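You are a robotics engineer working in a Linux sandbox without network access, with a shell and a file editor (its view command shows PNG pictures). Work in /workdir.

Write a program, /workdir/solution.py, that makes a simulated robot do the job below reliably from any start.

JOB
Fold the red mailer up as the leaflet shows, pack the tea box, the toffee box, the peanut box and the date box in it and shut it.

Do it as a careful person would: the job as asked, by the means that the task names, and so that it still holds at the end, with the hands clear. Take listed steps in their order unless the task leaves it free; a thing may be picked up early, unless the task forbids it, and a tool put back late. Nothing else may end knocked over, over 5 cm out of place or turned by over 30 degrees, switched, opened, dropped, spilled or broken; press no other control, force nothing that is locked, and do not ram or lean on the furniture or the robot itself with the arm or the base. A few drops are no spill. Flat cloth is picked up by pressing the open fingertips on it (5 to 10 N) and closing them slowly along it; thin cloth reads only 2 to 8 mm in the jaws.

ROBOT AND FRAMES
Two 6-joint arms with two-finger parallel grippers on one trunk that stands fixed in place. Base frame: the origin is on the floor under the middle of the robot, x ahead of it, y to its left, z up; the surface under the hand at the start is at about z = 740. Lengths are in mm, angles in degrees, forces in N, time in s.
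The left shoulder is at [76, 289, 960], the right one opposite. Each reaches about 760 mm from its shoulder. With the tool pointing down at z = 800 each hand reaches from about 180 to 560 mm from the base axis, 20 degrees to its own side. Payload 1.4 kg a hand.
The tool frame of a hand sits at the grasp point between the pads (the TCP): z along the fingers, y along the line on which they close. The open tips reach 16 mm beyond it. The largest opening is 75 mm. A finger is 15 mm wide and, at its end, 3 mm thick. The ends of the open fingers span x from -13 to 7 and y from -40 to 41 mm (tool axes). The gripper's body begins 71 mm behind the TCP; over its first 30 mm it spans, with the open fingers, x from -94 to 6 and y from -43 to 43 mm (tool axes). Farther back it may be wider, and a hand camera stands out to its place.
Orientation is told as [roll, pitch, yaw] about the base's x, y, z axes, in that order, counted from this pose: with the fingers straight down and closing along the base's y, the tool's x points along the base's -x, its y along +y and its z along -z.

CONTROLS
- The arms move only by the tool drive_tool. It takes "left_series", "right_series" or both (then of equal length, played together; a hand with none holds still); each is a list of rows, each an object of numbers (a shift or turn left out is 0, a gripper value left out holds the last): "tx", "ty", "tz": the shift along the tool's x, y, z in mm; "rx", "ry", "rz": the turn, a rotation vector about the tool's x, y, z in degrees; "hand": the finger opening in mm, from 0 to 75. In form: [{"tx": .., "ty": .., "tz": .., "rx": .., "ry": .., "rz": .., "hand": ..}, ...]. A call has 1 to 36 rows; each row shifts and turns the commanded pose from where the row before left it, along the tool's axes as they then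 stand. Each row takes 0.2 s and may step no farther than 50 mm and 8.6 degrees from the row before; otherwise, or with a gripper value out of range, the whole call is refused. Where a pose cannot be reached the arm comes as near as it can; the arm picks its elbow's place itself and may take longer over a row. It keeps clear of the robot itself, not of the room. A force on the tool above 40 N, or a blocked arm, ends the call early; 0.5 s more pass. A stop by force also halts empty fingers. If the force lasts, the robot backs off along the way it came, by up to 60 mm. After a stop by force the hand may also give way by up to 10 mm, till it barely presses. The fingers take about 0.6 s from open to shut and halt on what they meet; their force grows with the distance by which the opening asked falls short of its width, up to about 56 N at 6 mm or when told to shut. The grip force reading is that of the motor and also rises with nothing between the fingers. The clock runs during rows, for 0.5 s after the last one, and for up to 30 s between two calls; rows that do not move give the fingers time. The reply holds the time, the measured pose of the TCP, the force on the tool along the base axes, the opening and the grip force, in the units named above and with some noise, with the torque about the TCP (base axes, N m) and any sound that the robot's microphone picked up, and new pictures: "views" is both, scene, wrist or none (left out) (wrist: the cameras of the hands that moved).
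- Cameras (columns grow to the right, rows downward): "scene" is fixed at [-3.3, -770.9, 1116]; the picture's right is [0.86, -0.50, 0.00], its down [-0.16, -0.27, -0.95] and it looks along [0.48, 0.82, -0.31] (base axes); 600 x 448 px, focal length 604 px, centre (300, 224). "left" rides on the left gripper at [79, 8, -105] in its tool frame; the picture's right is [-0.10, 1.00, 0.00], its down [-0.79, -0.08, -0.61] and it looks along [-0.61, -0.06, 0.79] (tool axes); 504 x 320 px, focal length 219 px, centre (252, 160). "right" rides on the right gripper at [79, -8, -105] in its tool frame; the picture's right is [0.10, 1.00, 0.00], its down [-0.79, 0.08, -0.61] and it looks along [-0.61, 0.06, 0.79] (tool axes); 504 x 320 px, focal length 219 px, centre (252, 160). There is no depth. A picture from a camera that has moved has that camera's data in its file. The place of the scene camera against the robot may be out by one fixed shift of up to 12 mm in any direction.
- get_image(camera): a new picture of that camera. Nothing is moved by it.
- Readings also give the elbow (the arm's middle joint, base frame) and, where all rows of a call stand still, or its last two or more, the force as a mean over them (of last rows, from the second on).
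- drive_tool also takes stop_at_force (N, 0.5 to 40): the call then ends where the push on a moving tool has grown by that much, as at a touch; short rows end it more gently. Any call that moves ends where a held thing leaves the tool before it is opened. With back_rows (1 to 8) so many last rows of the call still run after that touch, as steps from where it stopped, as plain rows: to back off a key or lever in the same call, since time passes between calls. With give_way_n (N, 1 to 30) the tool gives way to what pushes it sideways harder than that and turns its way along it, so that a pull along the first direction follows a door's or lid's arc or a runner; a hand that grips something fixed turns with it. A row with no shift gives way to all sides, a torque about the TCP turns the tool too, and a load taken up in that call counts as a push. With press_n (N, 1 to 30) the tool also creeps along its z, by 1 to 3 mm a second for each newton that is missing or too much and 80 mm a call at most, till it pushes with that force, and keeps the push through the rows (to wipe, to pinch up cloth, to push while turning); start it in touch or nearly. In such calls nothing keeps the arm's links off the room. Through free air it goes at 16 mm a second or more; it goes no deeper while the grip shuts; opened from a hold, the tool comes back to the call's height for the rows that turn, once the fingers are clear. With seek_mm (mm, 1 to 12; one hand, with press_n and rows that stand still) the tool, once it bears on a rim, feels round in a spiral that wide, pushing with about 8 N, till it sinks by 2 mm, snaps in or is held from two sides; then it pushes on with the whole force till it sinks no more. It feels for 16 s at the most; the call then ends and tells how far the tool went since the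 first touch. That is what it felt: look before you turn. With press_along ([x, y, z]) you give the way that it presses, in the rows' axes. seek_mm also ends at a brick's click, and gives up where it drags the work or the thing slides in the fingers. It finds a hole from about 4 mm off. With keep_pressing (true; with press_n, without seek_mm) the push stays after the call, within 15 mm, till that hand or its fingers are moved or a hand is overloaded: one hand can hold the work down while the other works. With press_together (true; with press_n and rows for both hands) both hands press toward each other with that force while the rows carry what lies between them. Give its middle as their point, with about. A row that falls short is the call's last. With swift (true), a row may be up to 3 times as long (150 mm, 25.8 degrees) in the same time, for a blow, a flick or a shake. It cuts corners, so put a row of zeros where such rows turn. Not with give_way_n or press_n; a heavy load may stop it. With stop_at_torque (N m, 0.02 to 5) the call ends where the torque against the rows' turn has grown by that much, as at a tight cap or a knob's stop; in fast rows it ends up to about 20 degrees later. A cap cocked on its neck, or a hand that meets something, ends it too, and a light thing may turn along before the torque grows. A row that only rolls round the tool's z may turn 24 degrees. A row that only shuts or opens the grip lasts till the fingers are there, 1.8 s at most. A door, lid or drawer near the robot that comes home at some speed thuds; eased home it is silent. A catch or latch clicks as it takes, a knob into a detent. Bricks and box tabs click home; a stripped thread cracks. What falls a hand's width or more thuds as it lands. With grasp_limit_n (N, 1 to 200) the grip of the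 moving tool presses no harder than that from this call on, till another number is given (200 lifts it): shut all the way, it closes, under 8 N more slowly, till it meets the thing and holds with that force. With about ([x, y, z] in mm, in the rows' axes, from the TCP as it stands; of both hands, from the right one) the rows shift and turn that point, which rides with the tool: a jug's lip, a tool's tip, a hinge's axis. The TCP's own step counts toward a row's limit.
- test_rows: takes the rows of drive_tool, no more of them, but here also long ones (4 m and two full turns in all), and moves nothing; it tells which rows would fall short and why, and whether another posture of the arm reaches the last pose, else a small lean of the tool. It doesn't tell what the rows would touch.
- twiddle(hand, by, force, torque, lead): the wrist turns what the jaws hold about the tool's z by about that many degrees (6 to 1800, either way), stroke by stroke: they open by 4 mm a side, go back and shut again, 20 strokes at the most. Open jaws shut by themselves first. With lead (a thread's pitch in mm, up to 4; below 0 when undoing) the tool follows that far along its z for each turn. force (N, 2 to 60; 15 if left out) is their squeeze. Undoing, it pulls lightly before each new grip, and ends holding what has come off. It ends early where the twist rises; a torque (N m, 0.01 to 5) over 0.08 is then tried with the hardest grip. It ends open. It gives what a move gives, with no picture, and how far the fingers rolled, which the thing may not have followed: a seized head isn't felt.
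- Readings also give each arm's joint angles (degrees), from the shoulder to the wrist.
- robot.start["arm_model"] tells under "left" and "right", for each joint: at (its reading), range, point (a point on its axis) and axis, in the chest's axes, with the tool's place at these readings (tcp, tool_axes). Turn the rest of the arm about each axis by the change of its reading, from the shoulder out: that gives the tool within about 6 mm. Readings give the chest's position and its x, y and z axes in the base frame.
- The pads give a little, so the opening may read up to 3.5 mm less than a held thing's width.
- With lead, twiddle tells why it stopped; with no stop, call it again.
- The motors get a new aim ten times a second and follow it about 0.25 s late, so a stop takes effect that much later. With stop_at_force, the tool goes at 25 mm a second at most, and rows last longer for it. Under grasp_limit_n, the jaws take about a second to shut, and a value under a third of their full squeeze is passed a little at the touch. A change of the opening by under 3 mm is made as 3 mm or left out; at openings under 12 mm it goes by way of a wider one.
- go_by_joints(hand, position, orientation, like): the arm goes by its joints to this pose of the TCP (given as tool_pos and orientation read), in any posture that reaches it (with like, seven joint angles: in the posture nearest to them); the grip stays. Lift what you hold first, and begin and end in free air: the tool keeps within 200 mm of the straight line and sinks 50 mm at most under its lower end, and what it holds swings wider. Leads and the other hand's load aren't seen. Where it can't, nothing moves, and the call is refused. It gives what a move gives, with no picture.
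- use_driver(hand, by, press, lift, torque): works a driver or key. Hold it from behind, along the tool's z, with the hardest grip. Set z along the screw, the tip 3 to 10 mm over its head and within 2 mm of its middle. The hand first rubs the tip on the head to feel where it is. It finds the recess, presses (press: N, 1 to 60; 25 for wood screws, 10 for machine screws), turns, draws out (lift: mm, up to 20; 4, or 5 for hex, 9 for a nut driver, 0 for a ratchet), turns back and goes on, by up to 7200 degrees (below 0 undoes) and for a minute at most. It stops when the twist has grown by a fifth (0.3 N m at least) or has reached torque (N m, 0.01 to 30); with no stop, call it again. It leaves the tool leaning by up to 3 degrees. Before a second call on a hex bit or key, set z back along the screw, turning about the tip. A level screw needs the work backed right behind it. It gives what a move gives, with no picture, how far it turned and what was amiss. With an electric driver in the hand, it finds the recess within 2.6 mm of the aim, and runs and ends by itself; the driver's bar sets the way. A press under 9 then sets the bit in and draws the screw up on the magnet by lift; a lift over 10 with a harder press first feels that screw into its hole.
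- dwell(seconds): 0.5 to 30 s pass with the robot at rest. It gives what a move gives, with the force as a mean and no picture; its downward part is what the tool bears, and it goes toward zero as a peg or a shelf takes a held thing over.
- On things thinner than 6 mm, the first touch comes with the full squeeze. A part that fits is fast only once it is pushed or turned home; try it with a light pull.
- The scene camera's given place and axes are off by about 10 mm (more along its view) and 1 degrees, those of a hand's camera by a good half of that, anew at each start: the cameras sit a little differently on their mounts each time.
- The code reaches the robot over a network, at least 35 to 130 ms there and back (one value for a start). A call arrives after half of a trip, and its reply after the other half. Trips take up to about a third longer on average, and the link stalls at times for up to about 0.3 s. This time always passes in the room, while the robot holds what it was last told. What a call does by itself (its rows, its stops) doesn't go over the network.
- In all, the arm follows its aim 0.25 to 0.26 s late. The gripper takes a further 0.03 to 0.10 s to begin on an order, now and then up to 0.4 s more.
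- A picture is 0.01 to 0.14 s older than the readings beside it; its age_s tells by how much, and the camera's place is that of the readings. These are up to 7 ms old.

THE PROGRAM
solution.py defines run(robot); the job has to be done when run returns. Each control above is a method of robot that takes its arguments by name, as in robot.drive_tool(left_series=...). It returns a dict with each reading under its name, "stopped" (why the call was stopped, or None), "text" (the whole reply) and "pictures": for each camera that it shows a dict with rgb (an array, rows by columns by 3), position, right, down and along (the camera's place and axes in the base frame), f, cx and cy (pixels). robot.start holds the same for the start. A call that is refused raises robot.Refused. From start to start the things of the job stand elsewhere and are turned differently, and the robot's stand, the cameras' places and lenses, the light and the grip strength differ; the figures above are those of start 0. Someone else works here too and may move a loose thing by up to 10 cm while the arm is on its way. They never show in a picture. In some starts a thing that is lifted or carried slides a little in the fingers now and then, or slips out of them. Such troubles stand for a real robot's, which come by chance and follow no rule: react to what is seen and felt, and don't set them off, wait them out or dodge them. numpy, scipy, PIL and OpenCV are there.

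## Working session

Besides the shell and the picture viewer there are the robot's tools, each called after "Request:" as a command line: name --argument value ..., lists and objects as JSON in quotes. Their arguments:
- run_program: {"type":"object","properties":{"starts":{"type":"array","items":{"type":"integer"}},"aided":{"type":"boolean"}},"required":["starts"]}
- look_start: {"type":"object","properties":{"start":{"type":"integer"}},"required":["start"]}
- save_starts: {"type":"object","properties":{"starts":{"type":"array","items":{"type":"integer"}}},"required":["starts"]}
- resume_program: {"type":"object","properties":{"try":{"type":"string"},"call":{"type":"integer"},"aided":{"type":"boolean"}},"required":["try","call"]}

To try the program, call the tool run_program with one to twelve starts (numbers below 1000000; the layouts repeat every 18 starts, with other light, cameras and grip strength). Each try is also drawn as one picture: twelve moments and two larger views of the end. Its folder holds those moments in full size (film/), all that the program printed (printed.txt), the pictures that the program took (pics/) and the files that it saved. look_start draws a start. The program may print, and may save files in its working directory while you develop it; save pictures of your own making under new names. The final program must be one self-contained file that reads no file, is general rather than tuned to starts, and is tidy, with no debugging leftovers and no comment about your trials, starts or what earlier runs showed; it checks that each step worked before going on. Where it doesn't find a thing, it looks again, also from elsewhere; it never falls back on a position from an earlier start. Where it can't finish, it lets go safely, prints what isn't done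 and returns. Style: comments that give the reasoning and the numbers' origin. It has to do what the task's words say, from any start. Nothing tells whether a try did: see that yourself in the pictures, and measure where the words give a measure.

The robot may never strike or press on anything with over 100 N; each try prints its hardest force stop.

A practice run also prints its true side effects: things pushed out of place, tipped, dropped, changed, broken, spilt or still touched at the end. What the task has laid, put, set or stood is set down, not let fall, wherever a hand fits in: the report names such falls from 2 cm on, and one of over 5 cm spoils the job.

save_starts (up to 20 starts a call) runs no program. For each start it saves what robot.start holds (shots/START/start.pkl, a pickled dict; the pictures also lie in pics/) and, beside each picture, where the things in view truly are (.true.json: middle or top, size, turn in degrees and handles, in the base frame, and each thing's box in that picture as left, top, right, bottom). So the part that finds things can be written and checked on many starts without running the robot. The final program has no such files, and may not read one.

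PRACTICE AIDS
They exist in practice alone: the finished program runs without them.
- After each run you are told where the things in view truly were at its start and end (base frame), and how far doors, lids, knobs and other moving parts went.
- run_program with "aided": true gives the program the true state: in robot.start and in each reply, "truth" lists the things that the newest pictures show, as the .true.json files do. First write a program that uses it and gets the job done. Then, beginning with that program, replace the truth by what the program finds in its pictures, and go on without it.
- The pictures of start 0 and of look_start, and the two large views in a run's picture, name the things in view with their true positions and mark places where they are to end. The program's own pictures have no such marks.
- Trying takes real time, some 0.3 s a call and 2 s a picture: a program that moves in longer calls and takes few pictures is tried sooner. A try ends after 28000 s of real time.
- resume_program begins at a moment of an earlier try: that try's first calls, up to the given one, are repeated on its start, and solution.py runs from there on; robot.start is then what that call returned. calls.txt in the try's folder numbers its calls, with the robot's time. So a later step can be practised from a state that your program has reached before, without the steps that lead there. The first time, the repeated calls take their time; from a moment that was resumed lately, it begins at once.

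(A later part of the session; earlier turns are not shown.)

```bash
cd /workdir && wc -l src/*.py && cat src/6_folds.py
```

```text
  366 src/1_arm.py
  115 src/2_shapes.py
  282 src/3_vision.py
  169 src/4_bench.py
  244 src/5_boxes.py
  383 src/6_folds.py
  116 src/7_job.py
 1675 total
# ------------------------------------------------------------------------------------------------------- the folds
# A crease is elastic for some 15 degrees, then yields at about 0.22 N m for 180 mm of its length, and springs back to
# about 0.6 x (the greatest angle - 20). So whatever is to stand square is first bent to some 150 degrees. The hands'
# leans are those that keep gripper, camera and wrist clear of the card, of the table and of each other.

class Hinge:
    """A crease through `point`; its plate reaches `outward` and folds toward `inward`."""

    def __init__(self, point, outward, inward=Z):
        self.point, self.outward, self.inward = vec(*point), outward, inward

    def turn(self, angle):
        return turn(np.cross(self.outward, self.inward) * angle)

    def at(self, angle, radius, y=0, behind=1.5):
        """A point `radius` from the crease and `behind` the middle of the card."""
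        return self.point + self.turn(angle) @ (self.outward * radius - self.inward * behind) + y * Y

    def force(self, angle, folding, edgewise=0):
        return self.turn(angle) @ (folding * self.inward - edgewise * self.outward)


FRONT, BACK, LID = Hinge((-51.5, 0, 1.5), -X), Hinge((51.5, 0, 1.5), X), Hinge((51.5, 0, 62.4), Z, -X)
WALL, LID_DEPTH = 60.3, 99.6
BESIDE = Way((-20, -195, 110), leaning(-10, -30, -130))         # from here a hand gets at all of its own side
ON_SIDE_WALL = Way((-8, 154, 3), pointing(heading(-103) * sin(28) - Z * cos(28), heading(-103)))


def press(side, spot, opening=0, **meanwhile):
    """The holding hand presses the card on the table. Returns its waypoint for a given sideways force."""
    def holding(x=0, y=0):
        return spot.by(force=(x, y, -22))                       # friction from this outweighs the folding forces

    side.move(hold=[spot.by(z=100), spot.by(z=40), spot.by(z=10)], hold_grip=opening, **meanwhile)
    side.bench.confirm()
    side.move(hold=[spot.by(z=-3), holding()], mm=10)
    return holding


def pinch(side, y, z, **meanwhile):
    """The holding hand pinches the upright front wall and pushes it down. Returns its waypoint as press does."""
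    spot = Way((-51.5, y, z), leaning(0, 42, 90))

    def holding(x=0, y=0):
        return spot.by(force=(x, y, -16))

    side.move(hold=[spot.by(0, 130, 110), spot.by(0, 60, 80), spot.by(0, 25, 42), spot], hold_grip=36, **meanwhile)
    side.bench.confirm()
    shut_on_card(side, side.other)
    side.move(hold=holding())
    return holding


def unpinch(side, holding):
    spot = holding().by()
    side.move(hold=spot)
    side.move(hold_grip=30, wait=2)
    side.move(hold=[spot.by(0, 30, 45), spot.by(0, 130, 90)])
    side.bench.both(HOME)


def bring_back(side):
    """Slide the mailer to the work pose: by its front wall once that stands."""
    if side.angle('front') < 70:
        return side.bench.slide_blank()
    holding = pinch(side, 36, 36)
    side.move(hold=holding().by())
    side.bench.moved_to(WORK_POSE)
    side.move(hold=holding().by(z=1), mm=8, degrees=3)
    unpinch(side, holding)


def lift_back(side):
    """No finger gets under flat card, so a pad pushed against an edge lifts it by friction. The edge of the lid's wing
    is far enough from the back crease for that to take under 2 N. A first lift leaves a gap, and the second goes with
    the finger under the card."""
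    inward, push = heading(160.4), heading(155)                 # square to that edge; a little toward the holding finger
    low, high = turn(4 * heading(70.4)) @ reaching(70.4, 43), reaching(90, 45)      # the idle finger clears the card
    edge = Way((196, -105, -1), low, tip=(7, -36 * np.sign(low[:, 1] @ inward), 16))
    short, spot = edge.by(*(-14 * inward)), Way((8, 20, 3), leaning(-17, 8, 90))

    def at(angle, edgewise=0, under=0, folding=1.7):
        late = np.interp(angle, (25, 70), (0, 1))
        place = BACK.at(angle, 144 - 19 * late * bool(under), -105) - (1 + under * (1 - late)) * Z
        axes = low @ turn(turn_vector(low.T @ high) * np.clip((angle - 10) / 85, 0, 1))
        return Way(place, axes, BACK.turn(angle) @ (edgewise * push + folding * min(1, angle / 10) * Z), edge.tip)

    holding = press(side, spot, work=[edge.by(-80, -80, 130), edge.by(0, -20, 60), short.by(z=30)], grip=72)
    for edgewise in (5, 6, 4.3):                                # at 3.5 N the edge slides off, at 7 N the pad climbs over it
        side.move([short.by(z=25), short.by(z=8), short.by(z=-2), short.by(z=-2, force=-3 * Z)], holding(), mm=8)
        side.move([edge.by(force=inward - 3 * Z), edge.by(force=4 * inward - 3 * Z)], mm=5)
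        side.move(edge.by(force=edgewise * push - 2.5 * Z), holding(*(-3 * push[:2])), mm=6)
        side.move([at(angle, edgewise + max(angle - 15, 0) / 25) for angle in (5, 15, 25, 34)], mm=12, wait=8)
        if np.hypot(*(side.tip() - BACK.point)[::2]) > 131:     # a finger that has slipped is 20 mm or more nearer
            break
    else:
        raise Setback("the wing's edge slips off the finger")
    side.move([at(25, 5), at(18, 5), at(14).by(), at(14).by(*(-12 * inward))], holding(), mm=20)
    side.move([short.by(z=3), edge.by(z=3, force=5 * push)], mm=10)
    side.move([at(angle, np.interp(angle, (25, 70), (5, 0)), 14) for angle in (10, 25, 35, 45, 60, 75, 86, 97)], mm=12)
    side.rig.dwell(5)
    free = at(45, 0, 1, 0)
    side.move([at(80, 0, 1), at(60, 0, 1, 0), free, free.by(0, -60, 20)], mm=25)
    side.expect(back=(46, 0, 75))
    side.move(free.by(-20, -110, 40), [spot, spot.by(z=5), spot.by(-10, 10, 60), spot.by(-10, 60, 90)], mm=25)
    side.bench.both(HOME)


def shut_on_card(side, hand, squeeze=25):
    side.rig.move(grips={hand: 0}, grasp_limit_n=squeeze, wait=4)
    if not 1 < side.rig.arms[hand].opening < 8:
        raise Setback("the card isn't between the fingers")


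def lift_front(side):
    """Pressing the raised lid flat rocks the blank's front into the air, where the jaws take the front wall.
    Carried to the work pose and brought down upright, it folds against the table."""
    def on_lid(angle, radius=105):
        return Way(BACK.at(angle, radius, 30, -1.5), leaning(-20, 25, 90))

    def gripping(angle, rock=0):
        """Flatter than 62 degrees the hand would meet the trunk; shutting jaws bend the wall by the difference."""
        place = carry(about(BACK.point, rock * Y), FRONT.at(angle, 36, -45, 0))
        return Way(place, FRONT.turn(max(angle + rock, 62) - 90) @ leaning(0, -40, -90))

    back = side.angle('back')
    start, end = gripping(side.angle('front'), back), gripping(72)
    short = start.by(*(-50 * start.axes[:, 2]))
    side.move(short.by(y=-30, z=20), [on_lid(back).by(-80, 80, 80), on_lid(back + 14, 120)], grip=60, hold_grip=0)
    side.move(hold=[on_lid(angle, 105 + angle / 4) for angle in np.linspace(back, 0, 5)] + [on_lid(0).by(force=-4 * Z)], mm=12)
    side.move([short, start], mm=20)
    shut_on_card(side, side.hand, 35)
    side.move(hold=[on_lid(0), on_lid(0).by(z=30), on_lid(0).by(-40, 160, 130)], mm=24)
    side.bench.moved_to(WORK_POSE)                              # at first nearer, so that the lid rises clear of the leaflet
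    side.move([gripping(62 - back, back).by(-22), gripping(45, 22).by(-18), gripping(64, 5).by(-6)], mm=12)
    side.move([gripping(angle).by(force=-4 * Z) for angle in (72, 83, 94)], degrees=4)
    side.rig.dwell(2)
    side.move(end.by(force=-2 * Z))
    side.move(end, grip=60, wait=3)
    side.expect(front=(45, 0, 75))
    side.move(end.by(*(-55 * end.axes[:, 2])), mm=20)
    side.bench.both(HOME)


def under_front(angle, edgewise=0, folding=0):
    """The shut fingers' side against the raised front wall's edge."""
    return Way(FRONT.at(angle, WALL, -55) + (-4, 0, -19), leaning(-10, -30, -90), FRONT.force(angle, folding, edgewise))


def leave_side_wall(side):
    side.move(BESIDE, [ON_SIDE_WALL, ON_SIDE_WALL.by(z=5), ON_SIDE_WALL.by(0, 20, 80)], mm=30)
    side.bench.both(HOME)


def crease_back(side):
    """Fold the back wall far over the floor, pushing on the lid just above the wall, so that it comes back upright."""
    def axes(angle):
        share = np.clip((angle - 60) / 80, 0, 1)
        return leaning(-5 + 10 * share, -40 + 20 * share, -82 - 30 * share)

    def at(angle, folding=2, inboard=None, drag=0):
        inboard = np.clip((angle - 100) / 35, 0, 1) if inboard is None else inboard
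        return Way(BACK.at(angle, 122 - 42 * inboard, -102 + 36 * inboard, 4), axes(angle),
                   BACK.force(angle, folding, drag) + drag * Y)

    def at_edge(angle, edgewise=3):
        return Way(BACK.at(angle, 148, -102) + (2, 0, -20), axes(angle), BACK.force(angle, 1.5, edgewise))

    now = min(side.angle('back'), 66)
    start = at_edge(now)
    press(side, ON_SIDE_WALL, 60, work=[start.by(-30, -110, 70), start.by(18, -45, 25), start.by(18)], grip=0)
    side.move([start.by(force=-2 * X), at_edge(max(now, 60)), at_edge(72, 2), at(90), at(102)], mm=14)
    side.move([at(angle, 2.5, drag=2) for angle in (115, 128, 138)], mm=9)
    side.move([at(148, 5), at(156, 7), at(158, 9)], mm=5)
    side.rig.dwell(5)
    free = at(72, 0, 0)
    side.move([at(140), at(120, 1, .8, -1), at(100, .5, .3, -.5), at(88, 0, 0), free, free.by(0, -80, 20)], mm=20)
    side.expect(back=(86, 30, 110), lid=(8, -5, 30))
    leave_side_wall(side)


def crease_front(side):
    """Fold the front wall far over the floor, so that it comes back upright."""
    def at(angle, folding):
        share = np.clip((angle - 90) / 60, 0, 1)
        return Way(FRONT.at(angle, 47, -55, 4), leaning(-10 + 2 * share, -30 + 15 * share, -90 - 10 * share),
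                   FRONT.force(angle, folding))

    now = min(side.angle('front'), 70)
    start = under_front(now)
    press(side, ON_SIDE_WALL, 60, work=[start.by(20, -110, 80), start.by(-14, -20, 35), start.by(-14)], grip=0)
    side.move([start.by(force=X), under_front(max(now, 65), 1, 2), under_front(80, 1, 3.5)], mm=12)
    side.move([at(angle, 4.5) for angle in (100, 115, 130)], mm=9)
    side.move([at(145, 8), at(155, 11), at(158, 14)], mm=5)
    side.rig.dwell(5)
    side.move([at(140, 4), at(120, 2), at(100, 1), at(72, 0), at(72, 0).by(-5, -60, 40)], mm=20)
    side.expect(front=(86, 20, 110))
    leave_side_wall(side)


def fold_ear(side, front):
    """Sweep an ear round to 150 degrees, low down, where the wall that bears it is stiff."""
    hinge = Hinge((FRONT if front else BACK).at(82, 11.5, -90, 0), -Y, X if front else -X)
    leans = (((-22, -11, 10), (-35, -46, -42), (-85, -76, -80)) if front
             else ((2, -24, -43), (-43, -38, -46), (-195, -203, -214)))

    def at(angle, folding=1.8, behind=6):
        return Way(hinge.at(angle, 36, behind=behind), leaning(*(np.interp(angle, (0, 70, 150), lean) for lean in leans)),
                   hinge.force(angle, folding))

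    start = at(0, 0, 24)
    side.move([BESIDE, start.by(0, -50, 45), start.by(0, -35, 5), start], grip=0)
    side.move([at(angle) for angle in np.linspace(0, 150 if front else 166, 10)], mm=7)     # the back wall gives more
    side.rig.dwell(3)
    side.move([at(130, 1), at(110, .5), at(90, 0), at(70, 0), at(70, 0).by(0, -40, 30)], mm=10)
    side.expect(**{'front_ear' if front else 'back_ear': (87, -20, 125)})


def straighten_walls(side):
    """Folding the ears leans their walls outward: push them upright again."""
    def front(angle, folding=0):
        return Way(FRONT.at(angle, 48, -70, 5), leaning(-10, -30, -90), FRONT.force(angle, folding))

    def back(angle, folding=0):
        return Way(BACK.at(angle, 122, -102, 4), leaning(0, -38, -90), BACK.force(angle, folding))

    side.move([front(50).by(0, -80, 20), front(50), front(70), front(92, 1)], mm=20, grip=0)
    side.move([front(70), front(55), front(55).by(0, -110, 30)], mm=15)
    side.move([back(56).by(-60, -80), back(56).by(0, -70, 10), back(56).by(0, -40), back(56)])
    side.move([back(72), back(94, 1)], mm=20)
    side.move([back(78), back(66), back(66).by(0, -80, 10)], mm=15)
    side.expect(front=(86, 60, 105), back=(87, 60, 105), lid=(2, -10, 20))


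def fold_ears(side):
    press(side, ON_SIDE_WALL, 60, work=BESIDE, grip=0)
    for name in ('back ear', 'front ear'):
        if side.angle(name) < 70:
            fold_ear(side, name == 'front ear')
    straighten_walls(side)
    leave_side_wall(side)


def on_inner_wall(outer, ridge, inner, radius, x, behind):
    """A point of the right inner wall for these hinge angles, and the directions along that wall and into it."""
    def along(angle):
        return vec(0, -cos(angle), sin(angle))

    total = outer + ridge + inner
    top = vec(x, -93.25, 1.5) + 61.15 * along(outer) + 6.7 * along(outer + ridge)
    return top + radius * along(total) - behind * along(total + 90), along(total), along(total + 90)


def fold_side(side):
    """Raise the outer wall, roll the inner wall over the ears and lock its tab in the floor. To begin with, the holding
    hand tilts the mailer, so that the fingers get under the side's edge."""
    def at(outer, ridge, inner, radius, opening, folding, lean_y=-3, under=0, lean_x=-35, pull=0):
        """The finger nearer the tray's middle works the inner wall: by its back till that is level, then by its pad."""
        place, along, into = on_inner_wall(outer, ridge, inner, radius, -8, 2.5)
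        axes = leaning(lean_x, lean_y, 180)
        return Way(place + under * axes[:, 2], axes, folding * into + pull * along,
                   (7, opening / 2 + 2.5 * (ridge + inner < 90), 16))

    def roll(*stages):
        for ridge, inner, radius, opening, folding, lean, pull in stages:
            side.move(at(90, ridge, inner, radius, opening, folding, lean, pull=pull), grip=opening, mm=6, grasp_limit_n=20)

    spot = (36, 36) if side.mailer.angles[side.other + ' outer'] > 45 else (46, 34)
    if side.angle('outer') < 25 or side.angle('inner') < 25:
        gap = at(0, 5, 15, 57, 0, 0, -45, 16, -20)
        holding = pinch(side, *spot, work=[BESIDE.by(y=-30), gap.by(0, -30, 30)], grip=0)
        tilted = holding().by().carried(about(93 * Y, -6 * X, 5 * Z))
        side.move([gap.by(0, -30, 15), gap.by(0, -28)], [holding().by(), tilted], mm=10)
        side.move(gap.by(0, 5), mm=15)
        side.move(gap.by(0, 3, force=Y), [holding().by(), holding()], mm=8)
        side.expect(outer=(45, 0, 70))
        side.move([at(10, 8, 20, 57, 0, 1, -45, 16, -20), at(25, 10, 26, 50, 0, 1, -42, 16, -22),
                   at(45, 12, 28, 30, 0, 1.2, -30, 0, -26), at(70, 12, 28, 18, 0, 1.5, -18, 0, -30),
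                   at(90, 12, 28, 14, 0, 2, -8)], mm=11)
        side.move(at(91, 16, 30, 14, 46, 2), grip=46, wait=3)   # the other finger goes outside the outer wall
        roll((30, 35, 22, 46, 3, -3, 1.5), (50, 38, 22, 46, 3, -3, 2), (70, 40, 22, 46, 3, -3, 2), (90, 40, 22, 46, 3, -3, 3))
    else:                                                       # curled from an earlier go: take it between the jaws
        ways = [at(angle, 70, 40, 30, 40, 2, max(angle - 103, -50)) for angle in np.linspace(side.angle('outer') - 4, 90, 4)]
        short = ways[0].by(*(-35 * ways[0].axes[:, 2]))
        holding = pinch(side, *spot, work=[BESIDE.by(y=-30), short], grip=40)
        side.move(ways, mm=6)
        roll((90, 40, 26, 34, 3, -6, 3))
    side.expect(outer=(52, 19, 91), ridge=(45, 30, 60), inner=(55, 30, 70))         # if it should spring open again
    roll((100, 47, 26, 40, 3, 0, 3), (97, 60, 36, 34, 2, 3, 3), (96, 65, 46, 32, 1.8, 5, 3), (96, 65, 42, 32, 1.8, 5, -1))
    clicks = side.rig.clicks
    shut = at(90, 70, 110, 42, 10, 0, 5)
    side.move(shut, grip=0, wait=5, mm=2)
    for lean in (9, 13, 17, 21):                                # rocking the shut jaws shears the inner wall down
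        if lean < 20 or side.rig.clicks == clicks:
            side.move(at(90, 70, 110, 42, 10, 0, lean, pull=8), wait=2)
    side.move(grip=0, grasp_limit_n=6, wait=4)
    side.move(at(90, 90, 90, 42, 30, 0, 10), grip=30, wait=3)
    if side.rig.clicks > clicks:
        side.expect(outer=(90, 0, 93), ridge=(84, 84, 84), inner=(96, 96, 96))
        side.mailer.angles.update({'front': 90, 'back': 89, side.plate('front ear'): 90, side.plate('back ear'): 90})
    side.move([shut.by(-35, -8, 60)], mm=20)
    side.move(Way((-40, -190, 120), leaning(-20, -20, -150)), grasp_limit_n=25)
    unpinch(side, holding)


def crease_tuck(side):
    """Grip the tuck from the side and turn it over, with the lid leaning back so that only this crease yields."""
    def at(angle, lid=0, push=0):
        hinge = Hinge(LID.at(lid, LID_DEPTH, behind=0), Z, -X)
        return Way(hinge.at(angle + lid, 30, -52, 0), hinge.turn(angle + lid) @ reaching(90, 60), push * X)

    start = at(side.angle('tuck'), side.angle('lid') + side.angle('back') - 90)
    holding = pinch(side, 36, 36, work=[start.by(-20, -140, 30), start.by(0, -90, 30), start.by(0, -45, 25), start], grip=40)
    shut_on_card(side, side.hand, 35)
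    for angle, lid in ((25, 0), (50, -6), (80, -18), (110, -34)):
        side.move([at(angle - 12, lid * .75, 3), at(angle, lid, 3.5)], degrees=5, mm=8)
    side.rig.dwell(2)
    side.move([at(80, -15, 1), at(52)], mm=10)
    side.move(grip=30, wait=2)
    side.move([at(52).by(-20, -50, 16), at(52).by(-20, -130, 16)])
    side.expect(lid=(-4, -30, 30), tuck=(52, -10, 90))
    unpinch(side, holding)


def crease_wing(side):
    """Sweep the wing round with one finger, then squeeze it flat on the lid between both."""
    axes = reaching(90, 75)

    def at(angle, opening, folding=0, behind=2.5):
        hinge = Hinge((51.5 - 3.3 * folding * max(0, cos(angle)), -82, 110), -Y, -X)    # the lid gives 3.3 mm per N
        return Way(hinge.at(angle, 40, behind=behind), axes, hinge.force(angle, folding),
                   (2, -np.sign(axes[0, 1]) * (opening / 2 + 2.5 * (angle < 80)), 16))

    start, outside = at(0, 62, behind=24), Way((0, -220, 150), leaning(-5, -40, -90))
    holding = pinch(side, 36, 36, work=[outside, start.by(0, -60, 10), start], grip=62)
    side.move([at(angle, 62, 3.5) for angle in (0, 12, 25, 40, 55)] + [at(70, 62, 3)], mm=6)
    for angle, opening in ((90, 62), (110, 60), (130, 52), (145, 42)):
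        side.move(at(angle, opening, 3), grip=opening, mm=6, grasp_limit_n=15)
    side.move(at(172, 8), grip=0, wait=10, mm=3)
    squeezed = side.rig.arms[side.hand].opening
    side.move(at(130, 50), grip=50, mm=5)
    side.move([at(110, 62), at(95, 62), at(80, 62), at(80, 62).by(y=-50)], grip=62, mm=8)
    side.expect(lid=(-3, -30, 30), wing=(91, 60, 130) if 4.5 < squeezed < 14 else (20, -10, 110), tuck=(50, 20, 80))
    side.move(outside)
    unpinch(side, holding)


def shut_lid(side):
    """Bend the tuck under with one finger, straddle lid and tuck, and swing them down so that the tuck enters behind
    the front wall. The wings, square to the lid, slide in along the side walls."""
    def at(lid, tuck, tilt, opening, force=(0, 0, 0)):
        """With a tuck angle the front finger is placed on the tuck, without one the rear finger on the lid."""
        axes = turn(-tilt * Y) @ leaning(0, -42, -90)
        front = -np.sign(axes[0, 1]) * opening / 2
        if tuck is None:
            return Way(LID.at(lid, 67), axes, force, (7, -front, 16))
        return Way(Hinge(LID.at(lid, LID_DEPTH, behind=0), Z, -X).at(lid + tuck, 39), axes, force, (7, front, 16))

    now = side.angle('lid') + side.angle('back') - 90
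    ahead = np.clip(now - 4, 0, 44)                             # after an earlier go the lid leans forward
    leaned, start = about(LID.point, -ahead * Y), at(now - ahead, side.angle('tuck'), -ahead / 5, 60)
    path = [way.carried(leaned) for way in (start.by(0, -130, 25), start.by(6, -70, 20), start.by(6, 0, 16), start)]
    side.move(path[:-1], HOME.by(y=-40).mirrored(), grip=60)
    side.bench.confirm()
    side.move(path[-1])
    side.expect(lid=(30, -10, 94), tuck=(60, 30, 110))          # if it should spring open again
    for lid, tuck, tilt, opening, force in ((6, 65, 0, 60, (0, 0, -4)), (8, 85, 0, 60, (.3, 0, -4)),
                                            (8, 102, -5, 56, (.7, 0, -4.5)), (10, 120, -10, 50, (1, 0, -4.5))):
        side.move(at(lid, tuck, tilt - ahead / 5, opening, force).carried(leaned), grip=opening, mm=6, grasp_limit_n=20)
    side.move(at(12, None, -8, 38, -4.5 * Z).carried(leaned), grip=38, mm=4, wait=3)
    for lid in (22, 32, 42, 50, 56):
        if lid > 12 + ahead:
            side.move(at(lid, None, lid - 20, 38, (-.3, 0, np.interp(lid, (20, 50), (-4.5, -3.2)))), mm=6)
    for lid, tilt, opening, push in ((63, 32, 38, 3), (70, 22, 38, 3), (77, 14, 50, 4), (85, 14, 56, 5),
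                                     (90, 14, 56, 8), (90, 14, 56, 14)):
        side.move(at(lid, None, tilt, opening, -push * Z), grip=opening, mm=4)
    end = at(90, None, 14, 56)
    side.move([end, end.by(z=10)], mm=4)
    side.move([end.by(z=60), end.by(0, -120, 100)])
    side.expect(lid=(91, -11, 94), tuck=(88, 31, 100), left_wing=(91, 1, 94), right_wing=(91, 1, 94))
    side.bench.both(HOME)
```

```bash
cd /workdir && cat src/7_job.py && cat mk
```

```text
# --------------------------------------------------------------------------------------------------------- the job

class Job:
    """The steps in the leaflet's order. Each is repeated until the cameras show that it is done."""

    def __init__(self, robot):
        self.bench = Bench(robot)
        self.mailer, self.packer, self.calibrated = self.bench.mailer, None, False
        self.left, self.right = Side(self.bench, 'left'), Side(self.bench, 'right')

    def survey(self):
        self.bench.rig.find_commands()
        pictures = self.bench.survey(TOUR[2::2])
        packer = Packer(self.bench)
        for box in packer.boxes:
            packer.find(box, pictures)
        self.packer = packer

    def calibrate(self):
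        self.bench.survey(TOUR)
        self.calibrated = True

    def in_place(self, tolerance=(12, 20, 6)):
        x, y, yaw = self.mailer.pose - WORK_POSE
        return all(abs(vec(x, y, wrap(yaw))) < tolerance)

    def fold(self, action, *sides):
        """A fold as a step: by these sides in turn, after bringing the mailer back if it has strayed."""
        turns = cycle(sides)

        def step():
            if not self.in_place((28, 45, 14)):
                bring_back(self.right)
                self.bench.look()
            action(next(turns))
            self.bench.look()

        return step

    def with_box(self, action, boxes):
        """Do something with the nearest of these boxes; if that goes wrong, find it anew."""
        box = min(boxes, key=lambda box: (-box.lift, box.pose[0]))
        try:
            action(box)
        except Setback as setback:
            print(f'Looking for the {box.name} again: {setback}')
            self.bench.withdraw()
            self.packer.find(box)

    def steps(self):
        """(what, action, test that it is done, most tries)"""
        left, right, boxes, fold = self.left, self.right, self.bench.boxes, self.fold

        def slide():
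            self.bench.slide_blank()
            self.bench.look()

        def in_the_way():
            return [box for box in boxes if self.packer.in_the_way(box)]

        def loose():
            return [box for box in boxes if not self.packer.packed(box)]

        def ears_in(side):
            return lambda: min(side.angle('front ear'), side.angle('back ear')) > 70

        def shut():
            return left.angle('lid') > 84 and min(left.angle('tuck'), left.angle('wing'), right.angle('wing')) > 72

        def past(side, name, angle):
            return lambda: side.angle(name) > angle

        return [
            ('find the mailer and the boxes', self.survey, lambda: self.packer, 3),
            ('make room', lambda: self.with_box(self.packer.set_aside, in_the_way()), lambda: not in_the_way(), 12),
            ('lay the blank straight', slide, self.in_place, 9),
            ('calibrate the arms', self.calibrate, lambda: self.calibrated, 3),
            ('lift the back wall', fold(lift_back, right, left), past(right, 'back', 30), 6),
            ('lift the front wall', fold(lift_front, right, left), past(right, 'front', 28), 4),
            ('stand the back wall up', fold(crease_back, right, left), past(right, 'back', 78), 4),
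            ('stand the front wall up', fold(crease_front, right, left), past(right, 'front', 76), 4),
            ('fold the right ears in', fold(fold_ears, right), ears_in(right), 4),
            ('fold the left ears in', fold(fold_ears, left), ears_in(left), 4),
            ('roll and lock the left wall', fold(fold_side, left), past(left, 'outer', 80), 4),    # unlocked, it falls
            ('roll and lock the right wall', fold(fold_side, right), past(right, 'outer', 80), 4),  # back to about 50
            ('pack the four boxes', lambda: self.with_box(self.packer.pack, loose()), lambda: not loose(), 12),
            ('fold the tuck in', fold(crease_tuck, right, left), past(right, 'tuck', 35), 4),
            ('fold the right wing in', fold(crease_wing, right), past(right, 'wing', 80), 4),
            ('fold the left wing in', fold(crease_wing, left), past(left, 'wing', 80), 4),
            ('shut the lid', fold(shut_lid, left, right), shut, 3)]

    def achieve(self, what, action, done, tries):
        for _ in range(tries):
            if done():
                return
            try:
                action()
            except Setback as setback:
                print(f'Trying to {what}: {setback}')
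                self.bench.withdraw()
                if self.packer:
                    self.bench.look()
        if not done():
            raise GiveUp(f"it didn't work in {tries} tries")


def run(robot):
    job = Job(robot)
    steps = job.steps()
    for number, step in enumerate(steps):
        try:
            job.achieve(*step)
        except (GiveUp, Setback) as reason:
            print(f'Giving up: {reason}. Not done: ' + '; '.join(what for what, *_ in steps[number:]) + '.')
            return
    print('The mailer is folded, packed and shut.')
#!/usr/bin/env python3
"""mk [final] [cheat] [stop=..] [resume=folder:step]"""
import sys,glob,pickle,os
os.chdir('/workdir'); o=dict((a.split('=')+[True])[:2] for a in sys.argv[1:])
s=''.join(open(f).read() for f in sorted(glob.glob('src/[0-9]_*.py')))
if 'final' not in o:
    R=o.get('resume') and o['resume'].split(':')
    X=o.get('x') and open(o['x']).read()
    s+=f"CHEAT,STOP,RESUME,SPLIT,FINE,EXTRA={'cheat' in o},{o.get('stop')!r},{R!r},{o.get('split')!r},{int('fine' in o)},{X!r}\n"+open('dev/hook.py').read()
    if R: print([m[:2] for m in pickle.load(open(f'runs/{R[0]}/marks.pkl','rb')) if R[1] in m[0]][0])
open('solution.py','w').write(s); compile(s,'solution.py','exec')
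```

```bash
cd /workdir && cat src/1_arm.py
```

```text
"""Fold the red mailer as its leaflet shows, pack the four small boxes in it and shut it.

The arms' readings are degrees off, while card has to be caught by a 3 mm edge. So the flat blank first serves as a
calibration target for both arms and all three cameras. From then on a hinged model of the mailer is fitted to the
pictures before and after every fold. One hand holds the work while the other folds; forces are made by aiming the
soft joints past the contact. Lengths are in mm, angles in degrees, forces in N.
"""
from functools import lru_cache
from itertools import cycle

import cv2
import numpy as np
from scipy.spatial import ConvexHull

TABLE = 740.0                                   # height of the table top, from the task
SIGN = {'left': 1, 'right': -1}
OTHER = {'left': 'right', 'right': 'left'}
X, Y, Z = np.eye(3)


class Setback(Exception):
    """A step went wrong in a way that a fresh look and another try may mend."""


class GiveUp(Exception):
    """The job can't be finished."""


# ---------------------------------------------------------------------------------------------------------- frames

def vec(*numbers):
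    return np.array(numbers, float)


def unit(v):
    return v / np.linalg.norm(v, axis=-1, keepdims=True).clip(1e-9)


def sin(angle):
    return np.sin(np.radians(angle))


def cos(angle):
    return np.cos(np.radians(angle))


def atan2(y, x):
    return np.degrees(np.arctan2(y, x))


def wrap(angle, period=360):
    return (angle + period / 2) % period - period / 2


def heading(azimuth):
    return vec(cos(azimuth), sin(azimuth), 0)


def turn(vector):
    """The rotation matrix of a rotation vector."""
    return cv2.Rodrigues(np.radians(vector, dtype=float))[0]


def turn_vector(matrix):
    return np.degrees(cv2.Rodrigues(matrix[:3, :3].copy())[0].ravel())


def frame(rotation=np.eye(3), origin=(0, 0, 0)):
    matrix = np.eye(4)
    matrix[:3, :3], matrix[:3, 3] = rotation, origin
    return matrix


def inverse(matrix):
    return frame(matrix[:3, :3].T, -matrix[:3, 3] @ matrix[:3, :3])


def carry(matrix, points):
    return points @ matrix[:3, :3].T + matrix[:3, 3]


def about(point, vector, shift=0):
    """A turn about a point, followed by a shift."""
    rotation = turn(vector)
    return frame(rotation, point - rotation @ point + shift)


def on_table(x, y, yaw):
    return frame(turn(Z * yaw), (x, y, TABLE))


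def grid(*axes):
    return np.stack(np.meshgrid(*axes, indexing='ij'), -1).reshape(-1, len(axes)).astype(float)


def pointing(fingers, camera_side):
    """Tool axes with the fingers along one direction and the camera's side as near as can be to another."""
    z = unit(fingers)
    x = unit(camera_side - z * (camera_side @ z))
    return np.column_stack([x, np.cross(z, x), z])


def leaning(to_x, to_y, camera_azimuth):
    """Tool axes of a hand whose body leans by these angles toward +x and +y from its fingertips."""
    return pointing(-vec(sin(to_x) / cos(to_x), sin(to_y) / cos(to_y), 1), heading(camera_azimuth))


def reaching(azimuth, tilt):
    """Tool axes of a hand that points toward an azimuth, `tilt` off straight down, with the camera underneath."""
    return pointing(heading(azimuth) * sin(tilt) - Z * cos(tilt), -heading(azimuth))


FINGERTIPS = vec(2, 0, 16)                      # middle of the shut fingers' ends, in the tool frame


class Way:
    """A waypoint: the tool's point `tip` lies at `place`, with these tool axes, and pushes with `force`."""

    def __init__(self, place, axes, force=(0, 0, 0), tip=FINGERTIPS):
        self.place, self.axes, self.force, self.tip = vec(*place), axes, vec(*force), vec(*tip)

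    @property
    def tool(self):
        return frame(self.axes, self.place - self.axes @ self.tip)

    def by(self, x=0, y=0, z=0, force=(0, 0, 0)):
        return Way(self.place + (x, y, z), self.axes, force, self.tip)

    def carried(self, matrix):
        rotation = matrix[:3, :3]
        return Way(carry(matrix, self.place), rotation @ self.axes, rotation @ self.force, self.tip)

    def mirrored(self):
        flip = np.diag([1., -1, 1])
        return Way(flip @ self.place, flip @ self.axes @ flip, flip @ self.force, flip @ self.tip)


# ------------------------------------------------------------------------------------------------------------ arms

# Link lengths and joint ranges as in robot.start["arm_model"], without its third joint, which never moves.
UPPER_ARM, FOREARM, FOREARM_CRANK, WRIST, TOOL = 264.0, 252.24, 13.76, 74.0, vec(44, 0, 166.3)
JOINT_RANGE = np.array([[-148, -88, FOREARM_CRANK + 4, -88, 2, -118], [173, 118, 175, 88, 178, 118]])
# Measured from command against reading: stiffness in N mm per degree, and the lag that friction leaves.
STIFFNESS = np.radians([80, 80, 80, 10, 10, 10]) * 1000
FRICTION_LAG = vec(.13, .40, .22, .22, .26, .20)
# What can be wrong with an arm, as usual value and spread, from fits to pictures of a known shape: six joint zeros,
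# tilt of the shoulder, shift of the hand, turn and shift of the camera, and the sag of joints 2 to 5 in degrees per N m.
ARM_ERROR = np.r_[0, -.2, .6, 0, 0, 0, 0, -1.2, 3, 0, -2.5, [0] * 6, .07, .05, .4, .8]
ARM_SPREAD = np.r_[1, 1, 1, 3, 3, 3, .4, .5, 3, 6, 3, [.5] * 3, [5] * 3, .03, .04, .15, .3]
SHIFT_PER_DEGREE = vec(4.3, 0, -.6)             # in the same fits the hand's shift goes with the zero of joint 4,
MOST_FOR_SHIFT = 8.6                            # and fades near full stretch, where a joint would be off by more than this
SCENE_SPREAD = vec(1, 1, 1, 10, 10, 15)         # the scene camera's turn and shift, from the task


def link_frames(hand, q):
    """The frames after each joint, and last the tool's, for joint angles q."""
    s = SIGN[hand]
    joints = ((-s * q[0] * Z, (60, 300 * s, 960)), (q[1] * Y, (20, 0, 0)), (q[2] * Y, (0, 0, UPPER_ARM)),
              (q[3] * Y, (-60, 0, 245)), (s * (90 - q[4]) * X, (0, 0, WRIST)), (-s * q[5] * Z, (0, 0, 0)),
              (0 * Z, TOOL))
    frames = [np.eye(4)]
    for vector, origin in joints:
        frames.append(frames[-1] @ frame(turn(vector), origin))
    return frames[1:]


def jacobian(hand, q, tip=np.zeros(3)):
    """For each joint, how a point of the tool shifts and how the tool turns, per radian."""
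    links, s = np.array(link_frames(hand, q)), SIGN[hand]
    axes = np.einsum('nij,nj->ni', links[:6, :3, :3], (-s * Z, Y, Y, Y, -s * X, -s * Z))
    return np.c_[np.cross(axes, carry(links[6], tip) - links[:6, :3, 3]), axes]


def joint_angles(hand, tool):
    """Inverse of link_frames with the elbow up; beyond its reach the arm is stretched out."""
    s = SIGN[hand]
    wrist = carry(tool, -TOOL) - (60, 300 * s, 960)
    azimuth = atan2(wrist[1], wrist[0])
    axes = turn(-azimuth * Z) @ tool[:3, :3]
    swing, pitch = atan2(-axes[1, 2], np.hypot(axes[0, 2], axes[2, 2])), atan2(axes[0, 2], axes[2, 2]) % 360
    roll = (turn(pitch * Y) @ turn(swing * X)).T @ axes
    out, up = np.hypot(*wrist[:2]) - 20 - WRIST * sin(pitch), wrist[2] - WRIST * cos(pitch)
    cosine = (out ** 2 + up ** 2 - UPPER_ARM ** 2 - FOREARM ** 2) / (2 * UPPER_ARM * FOREARM)
    bend = np.degrees(np.arccos(np.clip(cosine, -1, 1)))
    shoulder = atan2(out, up) - atan2(FOREARM * sin(bend), UPPER_ARM + FOREARM * cos(bend))
    elbow = bend + FOREARM_CRANK
    return vec(-s * azimuth, shoulder, elbow, pitch - shoulder - elbow, 90 - s * swing,
               -s * atan2(roll[1, 0], roll[0, 0]))


@lru_cache(None)
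def hand_solids(hand, opening):
    """Corners of convex solids round the hand, in the tool frame, measured from pictures of the gripper."""
    sections = ((16, -3, 2.5), (-10, -23, 8), (-30, -43, 14.5), (-42, -63, 19), (-50, -92, 21), (-62, -92, 21))
    fingers = [np.vstack([grid((back, 7), s * (opening / 2 + vec(0, thick)), [z]) for z, back, thick in pair])
               for pair in zip(sections, sections[1:]) for s in (1, -1)]
    body, stalk = grid((-94, 7), (-43, 43), (-100, -62)), grid((-10, 80), (-12, 12), (-135, -112))
    return fingers + [body, stalk, grid((74, 104), 8 * SIGN[hand] + vec(-15, 15), (-133, -103))]


class Arm:
    """One arm: its calibration, and what its motors were last told."""

    def __init__(self, hand, start):
        self.hand, self.error = hand, ARM_ERROR
        self.mount = inverse(self.told_tool(start)) @ told_camera(start['pictures'][hand])
        self.read(start)
        self.rest_at(self.motors)

    def told_tool(self, reply):
        roll, pitch, yaw = reply[self.hand + '_orientation']
        axes = turn(yaw * Z) @ turn(pitch * Y) @ turn(roll * X) @ np.diag([-1., 1, -1])
        return frame(axes, reply[self.hand + '_tool_pos'])

    def read(self, reply):
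        self.motors = joint_angles(self.hand, self.told_tool(reply))
        self.opening = reply[self.hand + '_opening']

    def rest_at(self, motors):
        """Take these angles as the standing command, with no force in it."""
        self.aim, self.lead, self.goal = motors, np.zeros(6), self.way(motors)

    def true_of_told(self, q, error):
        """How the shoulder is tilted, and how far the joints truly are from their readings."""
        pitch, swing = q[1:4].sum(), q[4] - 90
        wrist = sin(pitch) * (.94 + .63 * cos(swing))           # torques of the links' own weights, N m
        elbow = wrist + .0182 * FOREARM * sin(q[1] + q[2] - FOREARM_CRANK)
        torques = vec(elbow + .0283 * UPPER_ARM * sin(q[1]), elbow, wrist, .63 * cos(pitch) * sin(swing))
        shoulder = about(vec(60, 300 * SIGN[self.hand], 960), np.r_[error[6:8], 0])
        shift = np.r_[error[8:11] + error[3] * SHIFT_PER_DEGREE, 0, 0, 0]
        for_shift = np.degrees(np.linalg.lstsq(jacobian(self.hand, q).T, shift, rcond=None)[0])
        for_shift /= max(1, abs(for_shift).max() / MOST_FOR_SHIFT)
        return shoulder, error[:6] + for_shift + np.r_[0, error[17:] * torques, 0]

    def links(self, motors, error=None):
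        shoulder, off = self.true_of_told(motors, self.error if error is None else error)
        return [shoulder @ link for link in link_frames(self.hand, motors + off)]

    def camera_mount(self, error):
        return self.mount @ frame(turn(error[11:14]), error[14:17])

    def way(self, motors, tip=FINGERTIPS):
        tool = self.links(motors)[-1]
        return Way(carry(tool, tip), tool[:3, :3], tip=tip)

    def motors_for(self, way):
        """The command that makes the tool take this pose and push with its force."""
        way = way.carried(inverse(self.true_of_told(self.motors, self.error)[0]))
        q = joint_angles(self.hand, way.tool)
        motors = q - self.error[:6]
        for _ in range(3):
            motors = q - self.true_of_told(motors.clip(*JOINT_RANGE), self.error)[1]
        if way.force.any():
            motors += jacobian(self.hand, q, way.tip)[:, :3] @ way.force / STIFFNESS
        return motors

    def leeway(self, way):
        """Degrees left to the nearest joint stop."""
        motors = self.motors_for(way)
        return min((motors - JOINT_RANGE[0]).min(), (JOINT_RANGE[1] - motors).min())

    def limbs(self, motors):
        """Centres of balls of 38 mm radius that cover the arm from the shoulder to the gripper's body."""
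        links = self.links(motors)
        spans = ((1, (0, 0, 0), (0, 0, 264), 10), (2, (-55, 0, 0), (-60, 0, 245), 10), (3, (0, -15, 0), (0, 15, 0), 2),
                 (3, (-64, 0, 73), (0, 0, 73), 3), (5, (0, 0, 20), (0, 0, 50), 2))
        return np.vstack([carry(links[i], np.linspace(a, b, n)) for i, a, b, n in spans])

    def between(self, start, end, share):
        """The tip goes straight; the hand turns as its joints would, which is the way round that they allow."""
        if share >= 1:
            return end
        q = [joint_angles(self.hand, way.tool) for way in (start, end)]
        axes = link_frames(self.hand, q[0] + share * (q[1] - q[0]))[-1][:3, :3]
        return Way(start.place + share * (end.place - start.place), axes,
                   start.force + share * (end.force - start.force), start.tip + share * (end.tip - start.tip))

    def step(self, start, end):
        """Shift and turn, in the tool's axes, from one command to the next."""
        change = inverse(link_frames(self.hand, start)[-1]) @ link_frames(self.hand, end)[-1]
        return np.r_[change[:3, 3], turn_vector(change)]

    def steps_to(self, way, count):
        """That many steps to a waypoint, each joint leading by its friction lag; also the new aim and lead."""
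        steps, aim, lead = [], self.aim, self.lead
        for share in np.arange(1, count + 1) / count:
            new = self.motors_for(self.between(self.goal, way, share)).clip(JOINT_RANGE[0] + 1, JOINT_RANGE[1] - 1)
            new_lead = np.clip(lead + 2 * (new - aim), -FRICTION_LAG, FRICTION_LAG)
            steps.append(self.step(aim + lead, new + new_lead))
            aim, lead = new, new_lead
        return steps, aim, lead


class Rig:
    """The robot: both arms, moved together along waypoints in the base frame, and the cameras."""

    def __init__(self, robot):
        self.robot, self.clicks, self.scene_error = robot, 0, np.zeros(6)
        self.arms = {hand: Arm(hand, robot.start) for hand in SIGN}

    def call(self, control, **arguments):
        reply = getattr(self.robot, control)(**arguments)
        self.clicks += 'click' in str(reply.get('heard'))
        for arm in self.arms.values():
            arm.read(reply)
        return reply

    def move(self, paths=None, grips=None, mm=40, degrees=6.5, wait=0, **options):
        """Both hands pass their n-th waypoints together, at most `mm` and `degrees` a row; then `wait` still rows."""
        def size(steps, shift, angle):
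            return max(max(np.linalg.norm(s[:3]) / shift, np.linalg.norm(s[3:]) / angle) for s in steps)

        grips = grips or {}
        paths = {**{hand: [self.arms[hand].goal] for hand in grips}, **(paths or {})}
        steps = {hand: [] for hand in paths}
        for leg in range(max(map(len, paths.values()))):
            ways = {self.arms[hand]: path[min(leg, len(path) - 1)] for hand, path in paths.items()}
            count = 1 + int(size([arm.step(arm.aim, arm.motors_for(way)) for arm, way in ways.items()], mm, degrees))
            while True:
                plans = {arm: arm.steps_to(way, count) for arm, way in ways.items()}
                excess = max(size(plan[0], 49, 8.4) for plan in plans.values())     # just under drive_tool's limits
                if excess <= 1:
                    break
                if count > 150:
                    raise Setback('no smooth way for the arm')
                count = 1 + int(count * excess)
            for arm, (new, arm.aim, arm.lead) in plans.items():
                arm.goal = ways[arm]
                steps[arm.hand] += new
        series = {hand + '_series': [dict(zip(('tx', 'ty', 'tz', 'rx', 'ry', 'rz'), map(float, step)),
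                                          **({'hand': float(grips[hand])} if hand in grips else {}))
                                     for step in steps[hand] + [np.zeros(6)] * wait] for hand in paths}
        for first in range(0, max(map(len, series.values())), 36):
            try:
                reply = self.call('drive_tool', **{k: rows[first:first + 36] for k, rows in series.items()}, **options)
                trouble = reply['stopped'] or next((key for key in reply if 'out of reach' in key), None)
            except self.robot.Refused as refusal:
                trouble = f'refused: {refusal}'
            if trouble:
                for hand in paths:
                    self.arms[hand].rest_at(self.arms[hand].motors)
                raise Setback(trouble)

    def dwell(self, seconds):
        self.call('dwell', seconds=seconds)

    def find_commands(self):
        """Rows are relative, and a stop leaves the command unknown. In free air it is the mean of the readings after
        coming to rest from two opposite sides."""
        readings = []
        for side in (1, -1):
            series = {}
            for hand, arm in self.arms.items():
                path = [arm.aim + arm.lead + side * off for off in (0, 1.5, 1.5, .8, .3, 0, 0)]
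                series[hand + '_series'] = [dict(zip(('tx', 'ty', 'tz', 'rx', 'ry', 'rz'), map(float, arm.step(a, b))))
                                            for a, b in zip(path, path[1:])]
            self.call('drive_tool', **series)
            readings.append([arm.motors for arm in self.arms.values()])
        for arm, motors in zip(self.arms.values(), np.mean(readings, 0)):
            arm.rest_at(motors)

    def pictures(self, *cameras):
        return [Picture(self, name, self.robot.get_image(camera=name)['pictures'][name])
                for name in cameras or ('scene', 'left', 'right')]
```

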